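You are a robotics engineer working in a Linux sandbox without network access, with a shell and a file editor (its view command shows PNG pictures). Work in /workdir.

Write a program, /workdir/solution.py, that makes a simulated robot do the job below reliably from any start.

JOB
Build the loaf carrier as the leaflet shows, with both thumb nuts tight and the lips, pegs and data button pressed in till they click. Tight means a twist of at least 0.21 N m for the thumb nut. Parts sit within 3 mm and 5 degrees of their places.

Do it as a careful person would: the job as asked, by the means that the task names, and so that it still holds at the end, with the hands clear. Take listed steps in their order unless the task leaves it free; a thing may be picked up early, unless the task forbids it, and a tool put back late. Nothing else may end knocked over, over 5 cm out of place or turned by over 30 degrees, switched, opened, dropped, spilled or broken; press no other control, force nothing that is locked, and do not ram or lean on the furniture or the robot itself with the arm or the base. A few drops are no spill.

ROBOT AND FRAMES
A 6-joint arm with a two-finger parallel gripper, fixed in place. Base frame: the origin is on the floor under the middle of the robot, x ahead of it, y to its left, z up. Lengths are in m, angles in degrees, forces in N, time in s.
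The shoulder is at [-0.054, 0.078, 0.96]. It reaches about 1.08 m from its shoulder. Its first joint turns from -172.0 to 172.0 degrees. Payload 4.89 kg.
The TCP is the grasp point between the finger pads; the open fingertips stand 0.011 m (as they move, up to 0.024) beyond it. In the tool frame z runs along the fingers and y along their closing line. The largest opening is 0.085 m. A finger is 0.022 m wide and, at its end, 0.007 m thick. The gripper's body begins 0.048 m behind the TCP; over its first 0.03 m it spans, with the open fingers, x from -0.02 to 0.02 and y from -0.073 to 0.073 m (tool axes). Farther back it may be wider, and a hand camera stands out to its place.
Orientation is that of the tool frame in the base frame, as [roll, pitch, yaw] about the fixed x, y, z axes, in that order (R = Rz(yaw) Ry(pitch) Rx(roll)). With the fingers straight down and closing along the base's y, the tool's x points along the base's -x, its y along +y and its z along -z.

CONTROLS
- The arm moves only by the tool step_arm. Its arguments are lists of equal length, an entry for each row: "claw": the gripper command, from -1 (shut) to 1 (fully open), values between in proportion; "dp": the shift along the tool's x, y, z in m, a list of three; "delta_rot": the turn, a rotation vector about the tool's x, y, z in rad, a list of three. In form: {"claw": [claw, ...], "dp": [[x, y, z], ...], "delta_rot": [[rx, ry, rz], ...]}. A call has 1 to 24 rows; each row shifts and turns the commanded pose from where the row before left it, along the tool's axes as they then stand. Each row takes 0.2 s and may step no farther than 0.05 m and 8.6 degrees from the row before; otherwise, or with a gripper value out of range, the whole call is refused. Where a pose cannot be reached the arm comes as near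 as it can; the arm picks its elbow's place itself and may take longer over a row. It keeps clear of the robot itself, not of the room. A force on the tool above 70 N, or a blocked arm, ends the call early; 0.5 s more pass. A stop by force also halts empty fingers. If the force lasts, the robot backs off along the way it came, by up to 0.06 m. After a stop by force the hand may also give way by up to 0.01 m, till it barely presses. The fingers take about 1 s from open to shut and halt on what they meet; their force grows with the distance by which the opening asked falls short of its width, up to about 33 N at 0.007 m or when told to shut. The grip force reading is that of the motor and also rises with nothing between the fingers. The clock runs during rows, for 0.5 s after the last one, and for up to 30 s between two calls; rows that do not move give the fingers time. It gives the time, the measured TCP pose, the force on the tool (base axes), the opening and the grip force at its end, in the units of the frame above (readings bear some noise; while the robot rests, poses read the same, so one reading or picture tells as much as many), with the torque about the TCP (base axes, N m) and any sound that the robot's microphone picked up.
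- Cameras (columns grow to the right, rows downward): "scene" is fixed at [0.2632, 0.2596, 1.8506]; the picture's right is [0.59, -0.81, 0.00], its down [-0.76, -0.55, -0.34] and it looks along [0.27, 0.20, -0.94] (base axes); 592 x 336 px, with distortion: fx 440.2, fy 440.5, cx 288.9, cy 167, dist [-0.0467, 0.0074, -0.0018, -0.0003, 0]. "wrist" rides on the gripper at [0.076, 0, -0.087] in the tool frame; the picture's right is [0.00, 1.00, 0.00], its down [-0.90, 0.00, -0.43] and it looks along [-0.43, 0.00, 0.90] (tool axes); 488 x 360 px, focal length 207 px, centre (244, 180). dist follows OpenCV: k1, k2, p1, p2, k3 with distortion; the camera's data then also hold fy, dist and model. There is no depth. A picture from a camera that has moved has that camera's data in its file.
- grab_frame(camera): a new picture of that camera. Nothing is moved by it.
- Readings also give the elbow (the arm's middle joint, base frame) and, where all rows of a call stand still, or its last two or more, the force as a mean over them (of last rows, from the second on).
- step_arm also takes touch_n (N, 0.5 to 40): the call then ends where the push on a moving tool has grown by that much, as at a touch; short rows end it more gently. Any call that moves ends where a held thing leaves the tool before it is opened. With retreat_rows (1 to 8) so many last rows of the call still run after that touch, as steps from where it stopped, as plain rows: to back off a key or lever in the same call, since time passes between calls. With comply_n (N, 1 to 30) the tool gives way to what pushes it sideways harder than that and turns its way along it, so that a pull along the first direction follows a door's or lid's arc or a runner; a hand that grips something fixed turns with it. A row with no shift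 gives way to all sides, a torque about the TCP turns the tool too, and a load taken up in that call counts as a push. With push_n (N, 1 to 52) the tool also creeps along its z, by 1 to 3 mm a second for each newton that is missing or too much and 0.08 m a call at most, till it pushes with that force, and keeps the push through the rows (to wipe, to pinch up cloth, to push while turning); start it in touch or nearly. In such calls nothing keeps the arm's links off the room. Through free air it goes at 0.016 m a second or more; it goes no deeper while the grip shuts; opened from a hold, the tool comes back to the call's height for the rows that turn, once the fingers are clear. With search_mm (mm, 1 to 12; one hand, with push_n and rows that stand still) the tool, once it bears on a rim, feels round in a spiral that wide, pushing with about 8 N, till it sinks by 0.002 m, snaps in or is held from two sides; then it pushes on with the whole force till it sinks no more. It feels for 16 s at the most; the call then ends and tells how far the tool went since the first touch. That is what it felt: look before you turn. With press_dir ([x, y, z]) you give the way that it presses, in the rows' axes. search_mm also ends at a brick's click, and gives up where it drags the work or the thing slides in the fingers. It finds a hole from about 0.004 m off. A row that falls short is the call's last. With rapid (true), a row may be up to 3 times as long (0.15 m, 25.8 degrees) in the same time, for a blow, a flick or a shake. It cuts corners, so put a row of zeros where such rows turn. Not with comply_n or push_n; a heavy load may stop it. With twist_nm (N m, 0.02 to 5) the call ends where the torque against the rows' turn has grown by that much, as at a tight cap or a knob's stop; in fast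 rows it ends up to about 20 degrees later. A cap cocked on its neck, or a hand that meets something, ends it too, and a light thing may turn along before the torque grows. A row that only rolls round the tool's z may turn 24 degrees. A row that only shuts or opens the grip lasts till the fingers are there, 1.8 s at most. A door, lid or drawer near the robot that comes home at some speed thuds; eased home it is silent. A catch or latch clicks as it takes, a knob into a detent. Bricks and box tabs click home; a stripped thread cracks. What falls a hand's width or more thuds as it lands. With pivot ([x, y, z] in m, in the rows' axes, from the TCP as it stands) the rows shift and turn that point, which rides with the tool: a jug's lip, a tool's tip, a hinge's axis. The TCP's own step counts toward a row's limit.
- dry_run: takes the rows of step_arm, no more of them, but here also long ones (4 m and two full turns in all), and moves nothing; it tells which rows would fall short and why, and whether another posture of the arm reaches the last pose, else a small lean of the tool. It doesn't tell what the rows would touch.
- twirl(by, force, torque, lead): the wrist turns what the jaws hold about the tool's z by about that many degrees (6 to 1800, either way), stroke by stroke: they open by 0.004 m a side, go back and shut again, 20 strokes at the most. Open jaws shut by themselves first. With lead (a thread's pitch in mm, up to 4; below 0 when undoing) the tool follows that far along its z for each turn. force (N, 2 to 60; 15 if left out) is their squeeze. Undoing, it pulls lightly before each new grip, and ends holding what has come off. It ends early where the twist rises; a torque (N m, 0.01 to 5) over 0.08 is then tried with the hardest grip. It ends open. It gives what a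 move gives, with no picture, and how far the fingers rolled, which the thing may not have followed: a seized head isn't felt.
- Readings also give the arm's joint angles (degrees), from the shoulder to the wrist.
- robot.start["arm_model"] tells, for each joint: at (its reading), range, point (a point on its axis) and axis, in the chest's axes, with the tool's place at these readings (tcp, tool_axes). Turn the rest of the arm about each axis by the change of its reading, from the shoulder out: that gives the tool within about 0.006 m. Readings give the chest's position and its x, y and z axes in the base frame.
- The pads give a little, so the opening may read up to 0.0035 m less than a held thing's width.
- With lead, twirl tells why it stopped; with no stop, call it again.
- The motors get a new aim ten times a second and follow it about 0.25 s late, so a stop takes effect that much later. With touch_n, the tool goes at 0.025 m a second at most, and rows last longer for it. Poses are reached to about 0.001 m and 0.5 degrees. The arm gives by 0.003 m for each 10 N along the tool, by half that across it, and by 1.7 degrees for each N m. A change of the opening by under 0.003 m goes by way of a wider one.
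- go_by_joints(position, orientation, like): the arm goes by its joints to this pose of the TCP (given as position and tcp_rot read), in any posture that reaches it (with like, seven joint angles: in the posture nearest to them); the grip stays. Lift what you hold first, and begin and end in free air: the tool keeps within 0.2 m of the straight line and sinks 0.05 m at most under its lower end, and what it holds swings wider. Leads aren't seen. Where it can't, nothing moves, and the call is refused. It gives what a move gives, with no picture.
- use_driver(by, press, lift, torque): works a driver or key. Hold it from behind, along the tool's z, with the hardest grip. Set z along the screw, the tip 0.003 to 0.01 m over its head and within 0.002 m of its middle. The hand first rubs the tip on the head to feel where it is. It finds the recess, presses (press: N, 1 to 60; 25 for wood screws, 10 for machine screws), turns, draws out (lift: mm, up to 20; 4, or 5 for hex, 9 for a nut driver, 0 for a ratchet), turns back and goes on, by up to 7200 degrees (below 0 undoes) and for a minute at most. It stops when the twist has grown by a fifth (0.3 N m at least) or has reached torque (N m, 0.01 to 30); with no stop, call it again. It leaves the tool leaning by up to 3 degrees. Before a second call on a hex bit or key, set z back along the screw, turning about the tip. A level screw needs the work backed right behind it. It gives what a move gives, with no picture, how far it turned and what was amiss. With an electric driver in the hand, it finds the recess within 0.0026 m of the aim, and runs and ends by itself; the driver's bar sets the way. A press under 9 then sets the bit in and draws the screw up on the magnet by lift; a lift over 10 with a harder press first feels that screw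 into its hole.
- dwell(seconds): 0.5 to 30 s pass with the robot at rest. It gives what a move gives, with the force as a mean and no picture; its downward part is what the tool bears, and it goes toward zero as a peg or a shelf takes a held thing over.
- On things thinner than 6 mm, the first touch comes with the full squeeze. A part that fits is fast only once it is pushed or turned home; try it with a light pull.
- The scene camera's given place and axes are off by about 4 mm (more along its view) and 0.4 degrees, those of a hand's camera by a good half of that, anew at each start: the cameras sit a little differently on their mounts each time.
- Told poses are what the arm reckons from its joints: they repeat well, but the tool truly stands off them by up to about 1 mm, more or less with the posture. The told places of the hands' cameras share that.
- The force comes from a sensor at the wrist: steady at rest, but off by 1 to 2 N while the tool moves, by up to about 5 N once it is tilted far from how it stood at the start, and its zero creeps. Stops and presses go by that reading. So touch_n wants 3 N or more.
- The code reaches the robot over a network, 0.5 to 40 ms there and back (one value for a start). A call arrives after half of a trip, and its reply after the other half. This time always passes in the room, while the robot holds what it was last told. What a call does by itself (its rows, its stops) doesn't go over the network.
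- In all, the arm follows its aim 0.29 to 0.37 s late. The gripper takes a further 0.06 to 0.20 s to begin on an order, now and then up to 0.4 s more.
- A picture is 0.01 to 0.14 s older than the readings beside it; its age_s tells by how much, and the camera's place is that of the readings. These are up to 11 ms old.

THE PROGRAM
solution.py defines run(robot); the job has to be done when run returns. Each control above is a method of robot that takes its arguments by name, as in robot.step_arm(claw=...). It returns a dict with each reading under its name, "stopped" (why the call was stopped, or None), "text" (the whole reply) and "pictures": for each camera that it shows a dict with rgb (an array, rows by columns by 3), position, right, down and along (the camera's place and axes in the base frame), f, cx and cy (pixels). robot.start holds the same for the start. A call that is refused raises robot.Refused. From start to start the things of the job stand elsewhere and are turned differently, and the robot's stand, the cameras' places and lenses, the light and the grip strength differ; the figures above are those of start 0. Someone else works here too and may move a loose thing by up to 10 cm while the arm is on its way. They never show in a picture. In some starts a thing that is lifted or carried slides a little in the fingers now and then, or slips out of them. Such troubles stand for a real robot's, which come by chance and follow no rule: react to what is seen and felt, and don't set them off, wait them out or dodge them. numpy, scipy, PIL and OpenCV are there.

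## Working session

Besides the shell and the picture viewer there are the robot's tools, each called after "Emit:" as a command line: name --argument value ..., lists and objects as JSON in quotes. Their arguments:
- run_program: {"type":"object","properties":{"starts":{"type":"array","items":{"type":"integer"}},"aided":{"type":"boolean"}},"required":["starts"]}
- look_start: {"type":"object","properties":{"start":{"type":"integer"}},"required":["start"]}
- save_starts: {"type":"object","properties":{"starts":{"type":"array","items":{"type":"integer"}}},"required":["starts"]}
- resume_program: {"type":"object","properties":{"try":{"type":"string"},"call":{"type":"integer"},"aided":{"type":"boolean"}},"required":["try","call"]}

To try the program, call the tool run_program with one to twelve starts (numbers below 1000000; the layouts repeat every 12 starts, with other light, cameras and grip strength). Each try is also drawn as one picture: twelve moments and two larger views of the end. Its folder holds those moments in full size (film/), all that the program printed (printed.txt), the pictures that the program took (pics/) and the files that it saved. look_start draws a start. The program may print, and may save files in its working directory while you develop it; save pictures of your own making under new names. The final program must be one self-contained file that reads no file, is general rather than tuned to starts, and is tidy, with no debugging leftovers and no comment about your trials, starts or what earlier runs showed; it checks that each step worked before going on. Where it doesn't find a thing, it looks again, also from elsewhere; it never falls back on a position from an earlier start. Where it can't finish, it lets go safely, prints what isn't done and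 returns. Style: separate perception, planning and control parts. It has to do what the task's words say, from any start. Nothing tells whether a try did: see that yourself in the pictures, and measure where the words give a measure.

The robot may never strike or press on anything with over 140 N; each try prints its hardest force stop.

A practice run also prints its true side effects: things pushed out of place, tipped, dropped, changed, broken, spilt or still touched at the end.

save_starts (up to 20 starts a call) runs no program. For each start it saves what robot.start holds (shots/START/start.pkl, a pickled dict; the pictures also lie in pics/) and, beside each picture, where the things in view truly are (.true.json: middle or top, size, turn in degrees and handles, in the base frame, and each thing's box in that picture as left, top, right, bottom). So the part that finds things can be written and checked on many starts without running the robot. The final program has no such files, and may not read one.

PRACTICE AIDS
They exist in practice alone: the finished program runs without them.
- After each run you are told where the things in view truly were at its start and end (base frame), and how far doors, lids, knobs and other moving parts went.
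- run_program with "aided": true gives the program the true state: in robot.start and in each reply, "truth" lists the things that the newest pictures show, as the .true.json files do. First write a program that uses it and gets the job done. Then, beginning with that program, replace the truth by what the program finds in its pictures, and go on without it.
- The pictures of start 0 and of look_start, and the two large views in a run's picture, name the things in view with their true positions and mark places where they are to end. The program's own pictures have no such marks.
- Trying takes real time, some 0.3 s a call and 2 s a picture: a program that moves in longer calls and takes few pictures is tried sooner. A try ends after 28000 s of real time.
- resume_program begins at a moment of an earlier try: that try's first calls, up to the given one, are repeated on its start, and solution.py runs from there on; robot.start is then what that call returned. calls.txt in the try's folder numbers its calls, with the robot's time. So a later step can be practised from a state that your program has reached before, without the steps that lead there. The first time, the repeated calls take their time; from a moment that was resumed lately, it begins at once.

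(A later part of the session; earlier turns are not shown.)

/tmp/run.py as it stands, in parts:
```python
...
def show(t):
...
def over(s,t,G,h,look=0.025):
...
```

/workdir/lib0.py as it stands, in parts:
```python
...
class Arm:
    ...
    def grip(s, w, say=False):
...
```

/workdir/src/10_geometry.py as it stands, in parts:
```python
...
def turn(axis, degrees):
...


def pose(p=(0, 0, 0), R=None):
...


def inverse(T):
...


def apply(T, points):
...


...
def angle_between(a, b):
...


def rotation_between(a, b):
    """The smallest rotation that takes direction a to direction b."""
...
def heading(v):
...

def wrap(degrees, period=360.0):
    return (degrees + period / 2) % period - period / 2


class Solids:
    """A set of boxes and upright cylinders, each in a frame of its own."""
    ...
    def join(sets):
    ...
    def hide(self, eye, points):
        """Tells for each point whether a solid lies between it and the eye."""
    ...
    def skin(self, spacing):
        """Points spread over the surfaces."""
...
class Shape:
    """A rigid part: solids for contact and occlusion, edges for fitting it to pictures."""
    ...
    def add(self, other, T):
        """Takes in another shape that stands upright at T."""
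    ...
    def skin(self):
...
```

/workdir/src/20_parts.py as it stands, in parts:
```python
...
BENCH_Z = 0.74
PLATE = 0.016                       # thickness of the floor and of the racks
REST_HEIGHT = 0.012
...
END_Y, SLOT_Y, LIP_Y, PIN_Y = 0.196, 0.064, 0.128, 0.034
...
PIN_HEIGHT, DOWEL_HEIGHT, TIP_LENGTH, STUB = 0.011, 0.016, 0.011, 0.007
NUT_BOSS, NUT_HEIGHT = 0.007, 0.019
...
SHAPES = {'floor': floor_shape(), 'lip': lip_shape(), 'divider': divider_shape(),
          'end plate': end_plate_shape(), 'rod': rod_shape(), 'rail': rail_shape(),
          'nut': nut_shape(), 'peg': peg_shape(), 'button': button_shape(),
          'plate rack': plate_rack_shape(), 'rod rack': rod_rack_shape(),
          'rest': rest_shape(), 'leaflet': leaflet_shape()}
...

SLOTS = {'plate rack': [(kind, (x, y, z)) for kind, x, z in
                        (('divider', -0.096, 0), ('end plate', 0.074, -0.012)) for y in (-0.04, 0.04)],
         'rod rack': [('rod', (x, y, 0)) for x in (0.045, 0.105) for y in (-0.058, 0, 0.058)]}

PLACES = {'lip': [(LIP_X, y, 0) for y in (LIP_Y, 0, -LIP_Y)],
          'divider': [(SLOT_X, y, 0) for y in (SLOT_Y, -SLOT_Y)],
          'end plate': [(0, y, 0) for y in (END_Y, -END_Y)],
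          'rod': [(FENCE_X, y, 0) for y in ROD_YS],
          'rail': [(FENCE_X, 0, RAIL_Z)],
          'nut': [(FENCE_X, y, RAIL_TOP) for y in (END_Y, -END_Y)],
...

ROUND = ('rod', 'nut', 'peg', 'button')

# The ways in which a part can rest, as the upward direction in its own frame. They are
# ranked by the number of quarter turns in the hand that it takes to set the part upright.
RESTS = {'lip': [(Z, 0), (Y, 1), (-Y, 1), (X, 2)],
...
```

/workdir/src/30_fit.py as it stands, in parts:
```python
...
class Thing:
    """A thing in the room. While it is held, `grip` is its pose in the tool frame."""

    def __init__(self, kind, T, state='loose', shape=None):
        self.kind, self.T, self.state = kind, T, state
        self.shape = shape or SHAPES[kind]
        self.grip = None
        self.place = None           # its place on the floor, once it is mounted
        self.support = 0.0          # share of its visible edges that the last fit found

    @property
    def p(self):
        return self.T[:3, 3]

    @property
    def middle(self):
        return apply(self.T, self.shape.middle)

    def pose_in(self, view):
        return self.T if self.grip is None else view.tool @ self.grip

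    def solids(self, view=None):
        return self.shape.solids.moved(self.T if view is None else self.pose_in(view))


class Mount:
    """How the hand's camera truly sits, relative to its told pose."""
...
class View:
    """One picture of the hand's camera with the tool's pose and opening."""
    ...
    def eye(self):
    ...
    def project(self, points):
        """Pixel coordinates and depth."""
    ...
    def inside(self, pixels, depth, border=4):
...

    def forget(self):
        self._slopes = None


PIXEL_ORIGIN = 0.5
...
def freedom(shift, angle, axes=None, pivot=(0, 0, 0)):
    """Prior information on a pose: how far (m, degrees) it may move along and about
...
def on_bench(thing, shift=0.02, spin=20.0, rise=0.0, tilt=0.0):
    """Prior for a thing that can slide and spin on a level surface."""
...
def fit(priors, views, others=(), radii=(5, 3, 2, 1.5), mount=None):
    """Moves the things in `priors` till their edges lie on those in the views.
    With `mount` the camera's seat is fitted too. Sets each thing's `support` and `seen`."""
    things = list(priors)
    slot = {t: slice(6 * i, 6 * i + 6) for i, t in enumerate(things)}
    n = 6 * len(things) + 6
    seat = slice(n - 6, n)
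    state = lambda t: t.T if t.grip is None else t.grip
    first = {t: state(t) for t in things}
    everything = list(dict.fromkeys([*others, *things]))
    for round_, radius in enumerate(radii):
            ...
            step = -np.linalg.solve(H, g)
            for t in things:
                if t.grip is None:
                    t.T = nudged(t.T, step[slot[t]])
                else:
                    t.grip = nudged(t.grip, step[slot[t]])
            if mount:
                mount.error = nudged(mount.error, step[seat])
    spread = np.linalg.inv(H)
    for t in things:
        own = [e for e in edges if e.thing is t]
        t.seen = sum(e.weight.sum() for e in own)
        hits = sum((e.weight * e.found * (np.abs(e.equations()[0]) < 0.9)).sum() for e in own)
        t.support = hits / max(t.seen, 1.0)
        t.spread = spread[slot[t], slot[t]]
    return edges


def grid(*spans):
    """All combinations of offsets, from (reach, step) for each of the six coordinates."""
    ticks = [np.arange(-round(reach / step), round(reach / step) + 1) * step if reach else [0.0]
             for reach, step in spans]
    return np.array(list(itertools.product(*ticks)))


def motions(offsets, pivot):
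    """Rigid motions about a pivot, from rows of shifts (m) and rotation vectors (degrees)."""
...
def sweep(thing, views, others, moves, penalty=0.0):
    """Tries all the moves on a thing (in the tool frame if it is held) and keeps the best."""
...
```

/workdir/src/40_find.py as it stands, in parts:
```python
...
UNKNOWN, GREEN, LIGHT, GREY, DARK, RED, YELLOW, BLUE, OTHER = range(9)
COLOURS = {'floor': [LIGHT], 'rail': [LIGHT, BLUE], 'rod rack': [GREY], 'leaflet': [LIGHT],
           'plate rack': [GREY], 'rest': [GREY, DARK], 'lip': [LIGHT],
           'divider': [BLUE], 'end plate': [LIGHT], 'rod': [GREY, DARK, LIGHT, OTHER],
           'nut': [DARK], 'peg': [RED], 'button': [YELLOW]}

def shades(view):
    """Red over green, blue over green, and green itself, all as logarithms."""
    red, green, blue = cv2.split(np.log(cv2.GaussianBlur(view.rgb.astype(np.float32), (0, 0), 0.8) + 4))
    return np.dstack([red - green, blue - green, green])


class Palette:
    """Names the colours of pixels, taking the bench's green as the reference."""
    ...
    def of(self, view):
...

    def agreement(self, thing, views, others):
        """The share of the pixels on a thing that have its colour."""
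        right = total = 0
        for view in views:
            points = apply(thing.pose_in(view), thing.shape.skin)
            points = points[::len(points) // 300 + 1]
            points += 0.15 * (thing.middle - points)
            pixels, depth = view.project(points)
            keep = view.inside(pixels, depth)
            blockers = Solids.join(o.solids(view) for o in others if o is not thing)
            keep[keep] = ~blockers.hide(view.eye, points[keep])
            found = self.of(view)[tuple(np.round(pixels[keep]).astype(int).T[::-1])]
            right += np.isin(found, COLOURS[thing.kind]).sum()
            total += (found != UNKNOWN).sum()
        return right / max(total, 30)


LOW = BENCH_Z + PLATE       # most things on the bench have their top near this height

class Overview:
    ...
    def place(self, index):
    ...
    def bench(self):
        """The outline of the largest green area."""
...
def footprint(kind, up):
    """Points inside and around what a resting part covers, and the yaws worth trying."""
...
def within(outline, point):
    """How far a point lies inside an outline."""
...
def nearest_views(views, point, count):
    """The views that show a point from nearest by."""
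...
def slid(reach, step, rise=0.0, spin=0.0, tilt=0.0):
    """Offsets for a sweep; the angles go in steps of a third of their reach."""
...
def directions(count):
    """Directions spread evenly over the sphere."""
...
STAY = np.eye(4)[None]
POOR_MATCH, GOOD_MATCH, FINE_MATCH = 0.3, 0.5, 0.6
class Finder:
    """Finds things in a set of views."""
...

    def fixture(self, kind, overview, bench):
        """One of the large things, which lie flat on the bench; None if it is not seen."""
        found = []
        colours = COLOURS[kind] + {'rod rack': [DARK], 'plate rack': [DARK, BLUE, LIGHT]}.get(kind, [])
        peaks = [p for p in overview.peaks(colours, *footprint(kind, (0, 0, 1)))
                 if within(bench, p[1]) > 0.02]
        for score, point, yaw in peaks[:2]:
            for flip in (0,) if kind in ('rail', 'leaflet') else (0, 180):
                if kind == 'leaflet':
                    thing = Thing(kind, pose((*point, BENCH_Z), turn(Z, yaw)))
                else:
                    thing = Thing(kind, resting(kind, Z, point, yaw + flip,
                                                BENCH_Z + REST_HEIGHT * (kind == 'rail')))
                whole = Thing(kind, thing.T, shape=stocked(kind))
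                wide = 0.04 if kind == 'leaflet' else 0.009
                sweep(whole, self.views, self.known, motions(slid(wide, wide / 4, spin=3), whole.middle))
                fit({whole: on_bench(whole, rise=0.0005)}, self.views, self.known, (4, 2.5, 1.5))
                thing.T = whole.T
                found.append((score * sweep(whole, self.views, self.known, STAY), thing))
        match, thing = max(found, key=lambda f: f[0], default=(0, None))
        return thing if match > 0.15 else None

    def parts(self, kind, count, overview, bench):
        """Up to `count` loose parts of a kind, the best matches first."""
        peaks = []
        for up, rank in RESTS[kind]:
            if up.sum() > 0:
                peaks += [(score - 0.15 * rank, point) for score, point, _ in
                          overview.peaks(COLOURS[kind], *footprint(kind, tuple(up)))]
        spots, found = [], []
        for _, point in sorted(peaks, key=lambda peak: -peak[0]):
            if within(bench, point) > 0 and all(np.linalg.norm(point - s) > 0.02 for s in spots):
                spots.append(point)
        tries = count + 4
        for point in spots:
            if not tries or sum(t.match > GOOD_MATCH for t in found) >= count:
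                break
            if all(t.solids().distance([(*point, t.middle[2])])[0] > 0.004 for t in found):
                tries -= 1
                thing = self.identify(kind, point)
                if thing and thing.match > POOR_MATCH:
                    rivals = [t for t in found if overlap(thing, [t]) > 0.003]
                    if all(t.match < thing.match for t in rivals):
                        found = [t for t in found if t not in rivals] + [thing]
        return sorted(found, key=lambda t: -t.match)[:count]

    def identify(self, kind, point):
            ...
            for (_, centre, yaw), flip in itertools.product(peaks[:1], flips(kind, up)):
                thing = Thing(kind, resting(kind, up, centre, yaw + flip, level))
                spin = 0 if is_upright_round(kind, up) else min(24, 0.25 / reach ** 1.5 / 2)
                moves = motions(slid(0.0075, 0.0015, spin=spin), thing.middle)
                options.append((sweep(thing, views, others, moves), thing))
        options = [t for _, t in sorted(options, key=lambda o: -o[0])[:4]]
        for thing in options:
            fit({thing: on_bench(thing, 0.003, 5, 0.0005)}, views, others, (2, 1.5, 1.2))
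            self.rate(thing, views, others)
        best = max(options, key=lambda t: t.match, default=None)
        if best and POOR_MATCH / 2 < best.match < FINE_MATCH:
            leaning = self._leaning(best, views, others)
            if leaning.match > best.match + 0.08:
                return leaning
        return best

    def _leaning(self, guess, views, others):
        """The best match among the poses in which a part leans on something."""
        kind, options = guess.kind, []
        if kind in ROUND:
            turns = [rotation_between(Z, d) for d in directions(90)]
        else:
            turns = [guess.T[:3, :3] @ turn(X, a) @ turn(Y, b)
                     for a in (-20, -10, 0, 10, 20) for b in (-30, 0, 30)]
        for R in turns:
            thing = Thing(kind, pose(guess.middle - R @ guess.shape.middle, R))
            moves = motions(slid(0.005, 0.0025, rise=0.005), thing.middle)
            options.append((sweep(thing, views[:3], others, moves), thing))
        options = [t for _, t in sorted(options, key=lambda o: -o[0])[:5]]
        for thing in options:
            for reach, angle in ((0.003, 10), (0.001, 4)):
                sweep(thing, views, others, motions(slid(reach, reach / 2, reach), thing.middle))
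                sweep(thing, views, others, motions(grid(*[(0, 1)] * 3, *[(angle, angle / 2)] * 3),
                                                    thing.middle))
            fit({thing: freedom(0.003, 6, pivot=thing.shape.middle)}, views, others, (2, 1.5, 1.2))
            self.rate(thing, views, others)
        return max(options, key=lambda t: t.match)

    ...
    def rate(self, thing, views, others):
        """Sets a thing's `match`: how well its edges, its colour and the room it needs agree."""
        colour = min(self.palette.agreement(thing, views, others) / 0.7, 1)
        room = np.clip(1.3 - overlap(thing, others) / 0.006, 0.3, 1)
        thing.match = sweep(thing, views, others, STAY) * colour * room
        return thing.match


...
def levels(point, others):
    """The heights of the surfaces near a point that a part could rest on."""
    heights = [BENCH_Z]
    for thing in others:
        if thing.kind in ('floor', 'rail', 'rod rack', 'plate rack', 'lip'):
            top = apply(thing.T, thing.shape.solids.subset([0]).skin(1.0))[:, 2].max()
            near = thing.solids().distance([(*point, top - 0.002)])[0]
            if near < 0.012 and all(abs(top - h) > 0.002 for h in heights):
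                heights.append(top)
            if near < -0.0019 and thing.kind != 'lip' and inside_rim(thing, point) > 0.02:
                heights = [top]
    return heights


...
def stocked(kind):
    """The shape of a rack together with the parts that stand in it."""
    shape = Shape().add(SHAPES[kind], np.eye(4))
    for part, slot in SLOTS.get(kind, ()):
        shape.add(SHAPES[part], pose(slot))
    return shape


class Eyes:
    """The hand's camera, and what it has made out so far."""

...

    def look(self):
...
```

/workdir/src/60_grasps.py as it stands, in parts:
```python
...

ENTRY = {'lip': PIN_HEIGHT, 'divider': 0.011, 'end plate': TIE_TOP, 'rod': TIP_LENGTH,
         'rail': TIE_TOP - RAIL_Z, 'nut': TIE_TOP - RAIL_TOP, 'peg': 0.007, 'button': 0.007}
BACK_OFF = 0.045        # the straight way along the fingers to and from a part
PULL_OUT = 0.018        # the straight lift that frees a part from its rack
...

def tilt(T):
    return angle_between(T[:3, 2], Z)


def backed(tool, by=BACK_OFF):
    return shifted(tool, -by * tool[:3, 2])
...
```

```bash
cd /workdir; python - <<'P'
s=open('src/40_find.py').read()
s=s[:s.index('class Eyes:')].rstrip('\n')+'\n\n\n'
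# marks
s=s.replace('''

def shades(view):''','''
NEUTRAL = [LIGHT, GREY, DARK, OTHER]
# Spots whose colour tells which way up a part lies: (point, outward normal, colours).
MARKS = {'lip': [((0, y, 0.008 + 0.008 * k), k * Z, [GREY, DARK, GREEN])
                 for y in (-PIN_Y, PIN_Y) for k in (-1, 1)]
         + [((0.007 * k, y, 0.008), k * X, [LIGHT]) for y in (-PIN_Y, PIN_Y) for k in (-1, 1)],
         'nut': [((x, 0, z), normal, colours) for x in (-0.006, 0.006) for z, normal, colours in
                 ((0, -Z, [LIGHT, GREY]), (NUT_HEIGHT, Z, [DARK, GREY]))],
         'peg': [((0, 0, -STUB), -Z, NEUTRAL), ((0, 0, 0.028), Z, [RED])],
         'button': [((0, 0, -STUB), -Z, NEUTRAL), ((0, 0, 0.016), Z, [YELLOW])]}


def shades(view):''',1)
old=s[s.index('    def agreement(self'):s.index('LOW = BENCH_Z + PLATE')]
new='''    def at(self, view, points, blockers):
        """The colours at some points; UNKNOWN for those that are hidden."""
        pixels, depth = view.project(points)
        keep = view.inside(pixels, depth)
        keep[keep] = ~blockers.hide(view.eye, points[keep])
        found = np.full(len(points), UNKNOWN)
        found[keep] = self.of(view)[tuple(np.round(pixels[keep]).astype(int).T[::-1])]
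        return found

    def agreement(self, thing, views, others):
        """How well the colours on a thing are the ones that it should have, from 0 to 1."""
        blockers = Solids.join(o.solids() for o in others if o is not thing)
        points = apply(thing.T, thing.shape.skin[::len(thing.shape.skin) // 300 + 1])
        points += 0.15 * (thing.middle - points)
        found = np.concatenate([self.at(view, points, blockers) for view in views])
        share = np.isin(found, COLOURS[thing.kind]).sum() / max((found != UNKNOWN).sum(), 30)
        wrong = seen = 0
        for view, (local, normal, colours) in itertools.product(views, MARKS.get(thing.kind, ())):
            point = apply(thing.T, [local])
            if angle_between(thing.T[:3, :3] @ normal, view.eye - point[0]) < 50:
                colour = self.at(view, point, blockers)[0]
                seen += colour != UNKNOWN
                wrong += colour != UNKNOWN and colour not in colours
        return min(share / 0.65, 1) * (1 - 0.4 * wrong / (seen + 1))


'''
s=s.replace(old,new)
s=s.replace("colour = min(self.palette.agreement(thing, views, others) / 0.7, 1)","colour = self.palette.agreement(thing, views, others)")
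s=s.replace("turns = [rotation_between(Z, d) for d in directions(90)]\n        else:","turns = [turn(Z, heading(d)) @ turn(Y, angle_between(d, Z)) for d in directions(90)]\n        else:")
s=s.replace("        if kind in ROUND:\n            turns","        if kind in STUBBY:\n            turns")
s=s.replace("""            turns = [guess.T[:3, :3] @ turn(X, a) @ turn(Y, b)
                     for a in (-20, -10, 0, 10, 20) for b in (-30, 0, 30)]""","""            along = guess.T[:3, np.argmax(np.ptp(guess.shape.skin, axis=0))]
            turns = [turn(np.cross(along, Z) + 1e-6 * X, a) @ turn(along, b) @ guess.T[:3, :3]
                     for a in range(-30, 31, 5) for b in ((0,) if kind == 'rod' else (-30, 0, 30))]""")
s=s.replace("""            self.rate(thing, views, others)
        return max(options, key=lambda t: t.match)
""","""            if kind in ROUND:
                axis = thing.T[:3, 2]
                thing.T = pose(thing.p, turn(Z, heading(axis)) @ turn(Y, angle_between(axis, Z)))
            self.rate(thing, views, others)
        return max(options, key=lambda t: t.match)
""")
s=s.replace("moves = motions(slid(0.005, 0.0025, rise=0.005), thing.middle)","moves = motions(slid(0.005, 0.0025, rise=0.005 if kind in STUBBY else 0.02), thing.middle)")
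# fixture with a given shape
old=s[s.index('    def fixture(self'):s.index('    def parts(self')]
new='''    def fixture(self, kind, shape, overview, bench):
        """The pose of a large thing that lies flat on the bench; None if it is not seen."""
        colours = COLOURS[kind] + {'rod rack': [DARK], 'plate rack': [DARK, BLUE, LIGHT]}.get(kind, [])
        peaks = [p for p in overview.peaks(colours, *footprint(kind, (0, 0, 1)))
                 if within(bench, p[1]) > 0.02]
        level = BENCH_Z + {'leaflet': 0, 'rail': REST_HEIGHT}.get(kind, PLATE)
        reach = 0.04 if kind == 'leaflet' else 0.009
        found = []
        for score, point, yaw in peaks[:2]:
            for flip in (0,) if kind in ('rail', 'leaflet') else (0, 180):
                thing = Thing(kind, pose((*point, level), turn(Z, yaw + flip)), shape)
                sweep(thing, self.views, self.known, motions(slid(reach, reach / 4, spin=3), thing.middle))
                fit({thing: on_bench(thing, rise=0.0005)}, self.views, self.known, (4, 2.5, 1.5))
                found.append((score * sweep(thing, self.views, self.known, STAY), thing.T))
        match, T = max(found, key=lambda f: f[0], default=(0, None))
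        return pose((*T[:2, 3], level), turn(Z, heading(T[:3, 0]))) if match > 0.15 else None

'''
s=s.replace(old,new)
s=s.replace("""    heights = [BENCH_Z]
    for thing in others:
""","""    heights = [BENCH_Z]
    for thing in others:
        if thing.kind == 'rest' and np.linalg.norm(point - thing.p[:2]) < 0.08:
            heights.append(thing.p[2])
""")
s=s.replace('''    for part, slot in SLOTS.get(kind, ()):
        shape.add''','''    for part, slot in STOCK.get(kind, ()):
        shape.add''')
open('src/40_find.py','w').write(s)

s=open('src/20_parts.py').read()
s=s.replace("SLOTS = {'plate rack'","STOCK = {'plate rack'")
s=s.replace("""for y in (-0.058, 0, 0.058)]}
""","""for y in (-0.058, 0, 0.058)]}
SLOTS = {'plate rack': STOCK['plate rack'],
         'rod rack': STOCK['rod rack'] + [('peg', (-0.03, -0.058, 0)), ('peg', (-0.03, 0.058, 0)),
                                          ('button', (-0.03, 0, 0))]}
""")
s=s.replace("""

ROUND = ('rod', 'nut', 'peg', 'button')
""","""
STUBBY = ('nut', 'peg', 'button')
ROUND = ('rod',) + STUBBY
SNAPS = ('lip', 'peg', 'button')
""")
open('src/20_parts.py','w').write(s)

s=open('src/30_fit.py').read()
old=s[s.index("    def __init__(self, kind, T, state='loose'"):s.index("    @property\n    def p(self)")]
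new='''    def __init__(self, kind, T, shape=None):
        self.kind, self.T, self.shape = kind, T, shape or SHAPES[kind]
        self.grip = None
        self.place = None           # its pose on the floor, once it is mounted
        self.fast = False           # clicked in or screwed tight, if it needs to be
        self.match = 0.0            # how well the pictures agreed with it the last time
        self.failed = set()         # the holds that have not worked on it where it lies

'''
s=s.replace(old,new)
old=s[s.index("    spread = np.linalg.inv(H)"):s.index("def grid(*spans)")]
s=s.replace(old,"\n\n")
s=s.replace(" is fitted too. Sets each thing's `support` and `seen`."," is fitted too.")
s=s.replace('''
    def forget(self):
        self._slopes = None
''','')
open('src/30_fit.py','w').write(s)
P
cat > src/45_scene.py <<'E'
# ======================================================================
# Perception, part 3: keeping track of the scene
# ======================================================================

class Scene:
    """What is believed to stand where."""

    def __init__(self, things=(), bench=None):
        self.things, self.bench = list(things), bench

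    def loose(self, *kinds):
        return [t for t in self.things if t.kind in kinds and t.place is None]

    def mounted(self, *kinds):
        return [t for t in self.things if t.place is not None and t.kind in (kinds or PLACES)]

    def one(self, kind):
        return next(iter(self.loose(kind)), None)

    @property
    def floor(self):
        return self.one('floor')

    def missing(self, kind):
        return len(PLACES[kind]) - len(self.loose(kind)) - len(self.mounted(kind))

    def free_places(self, kind):
        taken = [t.place for t in self.mounted(kind)]
        return [pose(p) for p in PLACES[kind] if not any(np.allclose(pose(p), T) for T in taken)]

    def free_slots(self, kind):
        """The rack that has slots for a kind of part, and those of them that are empty."""
        for name, slots in SLOTS.items():
            rack, poses = self.one(name), [pose(p) for k, p in slots if k == kind]
            if rack and poses:
                standing = [t.p for t in self.loose(kind) if t.grip is None]
                return rack, [T for T in poses if all(np.linalg.norm((rack.T @ T)[:3, 3] - p) > 0.01
                                                      for p in standing)]
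        return None, []

    def mount(self, thing, place, fast=False):
        thing.place, thing.T = pose(place[:3, 3]), self.floor.T @ pose(place[:3, 3])
        thing.fast = fast or thing.kind not in SNAPS + ('nut',)

    def set_floor(self, T):
        self.floor.T = T
        for thing in self.mounted():
            thing.T = T @ thing.place

    def assembly(self):
        """The floor with all that is fast on it as one thing, and the other things."""
        shape, fast = Shape().add(SHAPES['floor'], np.eye(4)), [t for t in self.mounted() if t.fast]
        for thing in fast:
            shape.add(thing.shape, thing.place)
        return (Thing('floor', self.floor.T, shape),
                [t for t in self.things if t is not self.floor and t not in fast])


FIXTURES = ('floor', 'rail', 'rod rack', 'plate rack', 'leaflet')
WORKSPACE = ((0.1, -1.1), (1.3, 1.2))
PINCH = np.array([0, 0, 0.015])     # where the pads bear, in the tool frame


def unlikeliness(offsets, *sigmas):
    """A sweep's penalty for offsets that are large beside the expected ones."""
    return 0.3 * ((offsets / sigmas) ** 2).sum(axis=1)


class Eyes:
    """Takes pictures with the hand's camera and keeps the scene up to date with them."""

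    def __init__(self, robot, arm, scene):
        self.robot, self.arm, self.scene, self.mount = robot, arm, scene, Mount()
        first = View(robot.start['pictures']['wrist'], arm.tool, arm.opening, self.mount)
        self.seat = inverse(arm.tool) @ first.told
        self.palette = None

    def look(self):
        picture = self.robot.grab_frame(camera='wrist')['pictures']['wrist']
        view = View(picture, None, self.arm.opening, self.mount)
        view.tool = view.told @ inverse(self.seat)
        return view

    # ---- finding --------------------------------------------------------

    def find_fixtures(self, views):
        """Finds the bench and the large things on it. Returns the kinds that are still missing."""
        scene, self.palette = self.scene, Palette(views)
        finder = Finder(self.palette, views, scene.things)
        scene.bench = finder.overview(*WORKSPACE, 0.004).bench()
        for kind in FIXTURES:
            T = None if scene.one(kind) else finder.fixture(
                kind, stocked(kind), finder.overview(*WORKSPACE, 0.004), scene.bench)
            if T is not None:
                scene.things += [Thing(kind, T)] + [Thing('rest', T)] * (kind == 'rail')
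                scene.things += [Thing(part, T @ pose(p)) for part, p in STOCK.get(kind, ())]
        return [kind for kind in FIXTURES if not scene.one(kind)]

    def calibrate(self, views):
        """Fits the camera's seat together with the large things, then the others one by one."""
        large = self.scene.loose('floor', 'rod rack', 'plate rack', 'end plate')
        fit({t: on_bench(t, rise=0.00005, tilt=0.01) for t in large}, views, self.scene.things,
            (5, 3, 2, 2, 1.5, 1.5), self.mount)
        for thing in self.scene.things:
            if thing not in large:
                self.track(thing, nearest_views(views, thing.middle, 6), 0.006)

    def find_parts(self, kind, views):
        """Adds as many of the missing parts of a kind as the views show."""
        scene = self.scene
        finder = Finder(self.palette, views, scene.things)
        low, high = scene.bench.min(axis=0)[0] - 0.03, scene.bench.max(axis=0)[0] + 0.03
        if scene.missing(kind):
            overview = finder.overview(low, high, 0.003)
            scene.things += finder.parts(kind, scene.missing(kind), overview, scene.bench)

    def find_standing(self, kind, views):
        """Adds missing parts that stand in a free place of the carrier or in a rack."""
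        scene = self.scene
        rack, slots = scene.free_slots(kind)
        places = [(scene.floor, T) for T in scene.free_places(kind)]
        for base, T in places + [(rack, T) for T in slots]:
            thing = Thing(kind, base.T @ T)
            near = nearest_views(views, thing.middle, 4)
            if scene.missing(kind) and near and self.height(thing, near) is not None:
                scene.things.append(thing)
                if base is scene.floor:
                    scene.mount(thing, T)

    def identify(self, thing, views):
        """Works out anew how a thing lies; it is struck off if it is not there."""
        self.scene.things.remove(thing)
        found = Finder(self.palette, views, self.scene.things).identify(thing.kind, thing.middle[:2])
        if found and found.match > POOR_MATCH:
            thing.T, thing.match = found.T, found.match
            self.scene.things.append(thing)

    def find_floor(self, views):
        """Finds the floor anew after it has been moved far. Tells whether it was found."""
        whole, others = self.scene.assembly()
        finder = Finder(self.palette, views, others)
        T = finder.fixture('floor', whole.shape, finder.overview(*WORKSPACE, 0.004), self.scene.bench)
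        if T is not None:
            self.scene.set_floor(T)
        return T is not None

    # ---- tracking -------------------------------------------------------

    def rate(self, thing, views):
        return Finder(self.palette, views, ()).rate(thing, views, self.scene.things)

    def track(self, thing, views, reach=0.004):
        """Corrects the pose of a thing that should be about where it is believed to be."""
        if not views:
            return 0.0
        size = np.linalg.norm(np.ptp(apply(thing.T, thing.shape.skin)[:, :2], axis=0))
        spin = 0 if thing.kind in ROUND and tilt(thing.T) < 8 else min(np.degrees(reach / size), 6)
        offsets = slid(reach, reach / 5, spin=spin)
        sweep(thing, views, self.scene.things, motions(offsets, thing.middle),
              unlikeliness(offsets, reach, reach, 1, 1, 1, spin + 0.01))
        fit({thing: on_bench(thing, 0.002, spin / 2, 0.0001, 0.02)}, views, self.scene.things,
            (1.5, 1.2))
        return self.rate(thing, views)

    def track_floor(self, views, reach=0.003, spin=0.15):
        """Corrects the floor's pose; returns the share of its edges that were found."""
        whole, others = self.scene.assembly()
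        offsets = slid(reach, min(reach / 4, 0.0015), spin=spin * (spin > 0.3))
        sweep(whole, views, others, motions(offsets, whole.p),
              unlikeliness(offsets, reach / 3, reach / 3, 1, 1, 1, spin))
        fit({whole: on_bench(whole, reach / 2, spin, 0.00003, 0.003)}, views, others,
            (2.5, 1.5, 1.2) if reach > 0.005 else (1.5, 1.2))
        match = sweep(whole, views, others, STAY)
        if match > FLOOR_MATCH:
            self.scene.set_floor(whole.T)
        return match

    def height(self, thing, views):
        """How far a part stands above its pose, up to its entry; None if it is not there."""
        probe, others = Thing(thing.kind, thing.T), [t for t in self.scene.things if t is not thing]
        offsets = grid((0.0008, 0.0008), (0.0008, 0.0008), (0.018, 0.0006), *[(0, 1)] * 3)
        offsets = offsets[(offsets[:, 2] > -0.002) & (offsets[:, 2] < ENTRY[thing.kind] + 0.001)]
        match = sweep(probe, views, others, motions(offsets, probe.p),
                      unlikeliness(offsets, 0.0004, 0.0004, 0.01, 1, 1, 1))
        thing.match = match * self.palette.agreement(probe, views, others)
        return probe.p[2] - thing.p[2] if thing.match > POOR_MATCH else None

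    def in_hand(self, thing, views):
        """Fits a held part's pose in the fingers to the newest view, and to the earlier
        ones too unless it has slid since. Tells whether it has."""
        before, latest = thing.grip, views[-1:]
        offsets = grid((0.0025, 0.0005), (0, 1), (0.0005, 0.0005), (0, 1),
                       (0 if thing.kind in STUBBY else 2.8, 0.4), (0, 1))
        near = sweep(thing, latest, (), motions(offsets, PINCH),
                     unlikeliness(offsets, 0.002, 1, 0.0005, 1, 1.5, 1))
        far = Thing(thing.kind, thing.T)
        far.grip = before
        offsets = grid((0.01, 0.001), (0, 1), (0.012, 0.001), (0, 1), (16, 1), (0, 1))
        slid_ = sweep(far, latest, (), motions(offsets, PINCH),
                      unlikeliness(offsets, 0.004, 1, 0.004, 1, 6, 1)) > near + 0.1
        if slid_:
            thing.grip, views = far.grip, latest
        prior = freedom((0.001, 0.0003, 0.001 if slid_ else 0.0002), (0.3, 1, 0.3),
                        axes=thing.grip[:3, :3].T, pivot=apply(inverse(thing.grip), PINCH))
        fit({thing: prior}, views, (), (1.5, 1.2))
        thing.match = sweep(thing, latest, (), STAY)
        return slid_


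FLOOR_MATCH = 0.3


E
python - <<'P'
s=open('/workdir/src/60_grasps.py').read()
i=s.index("ENTRY = {"); j=s.index("BACK_OFF =")
entry=s[i:j]; s=s.replace(entry,'')
s=s.replace('''def tilt(T):
    return angle_between(T[:3, 2], Z)


''','')
open('/workdir/src/60_grasps.py','w').write(s)
s=open('/workdir/src/20_parts.py').read()
s=s.replace("STUBBY = (","# The height above its place at which a part first meets what it goes into or over.\n"+entry.replace("0.007, 'button': 0.007","STUB, 'button': STUB")+"\nSTUBBY = (",1)
open('/workdir/src/20_parts.py','w').write(s)
s=open('/workdir/src/10_geometry.py').read()
s=s.replace('''def wrap(degrees''','''def tilt(T):
    return angle_between(T[:3, 2], Z)


def wrap(degrees''')
open('/workdir/src/10_geometry.py','w').write(s)
P
```

```text
(no output)
```

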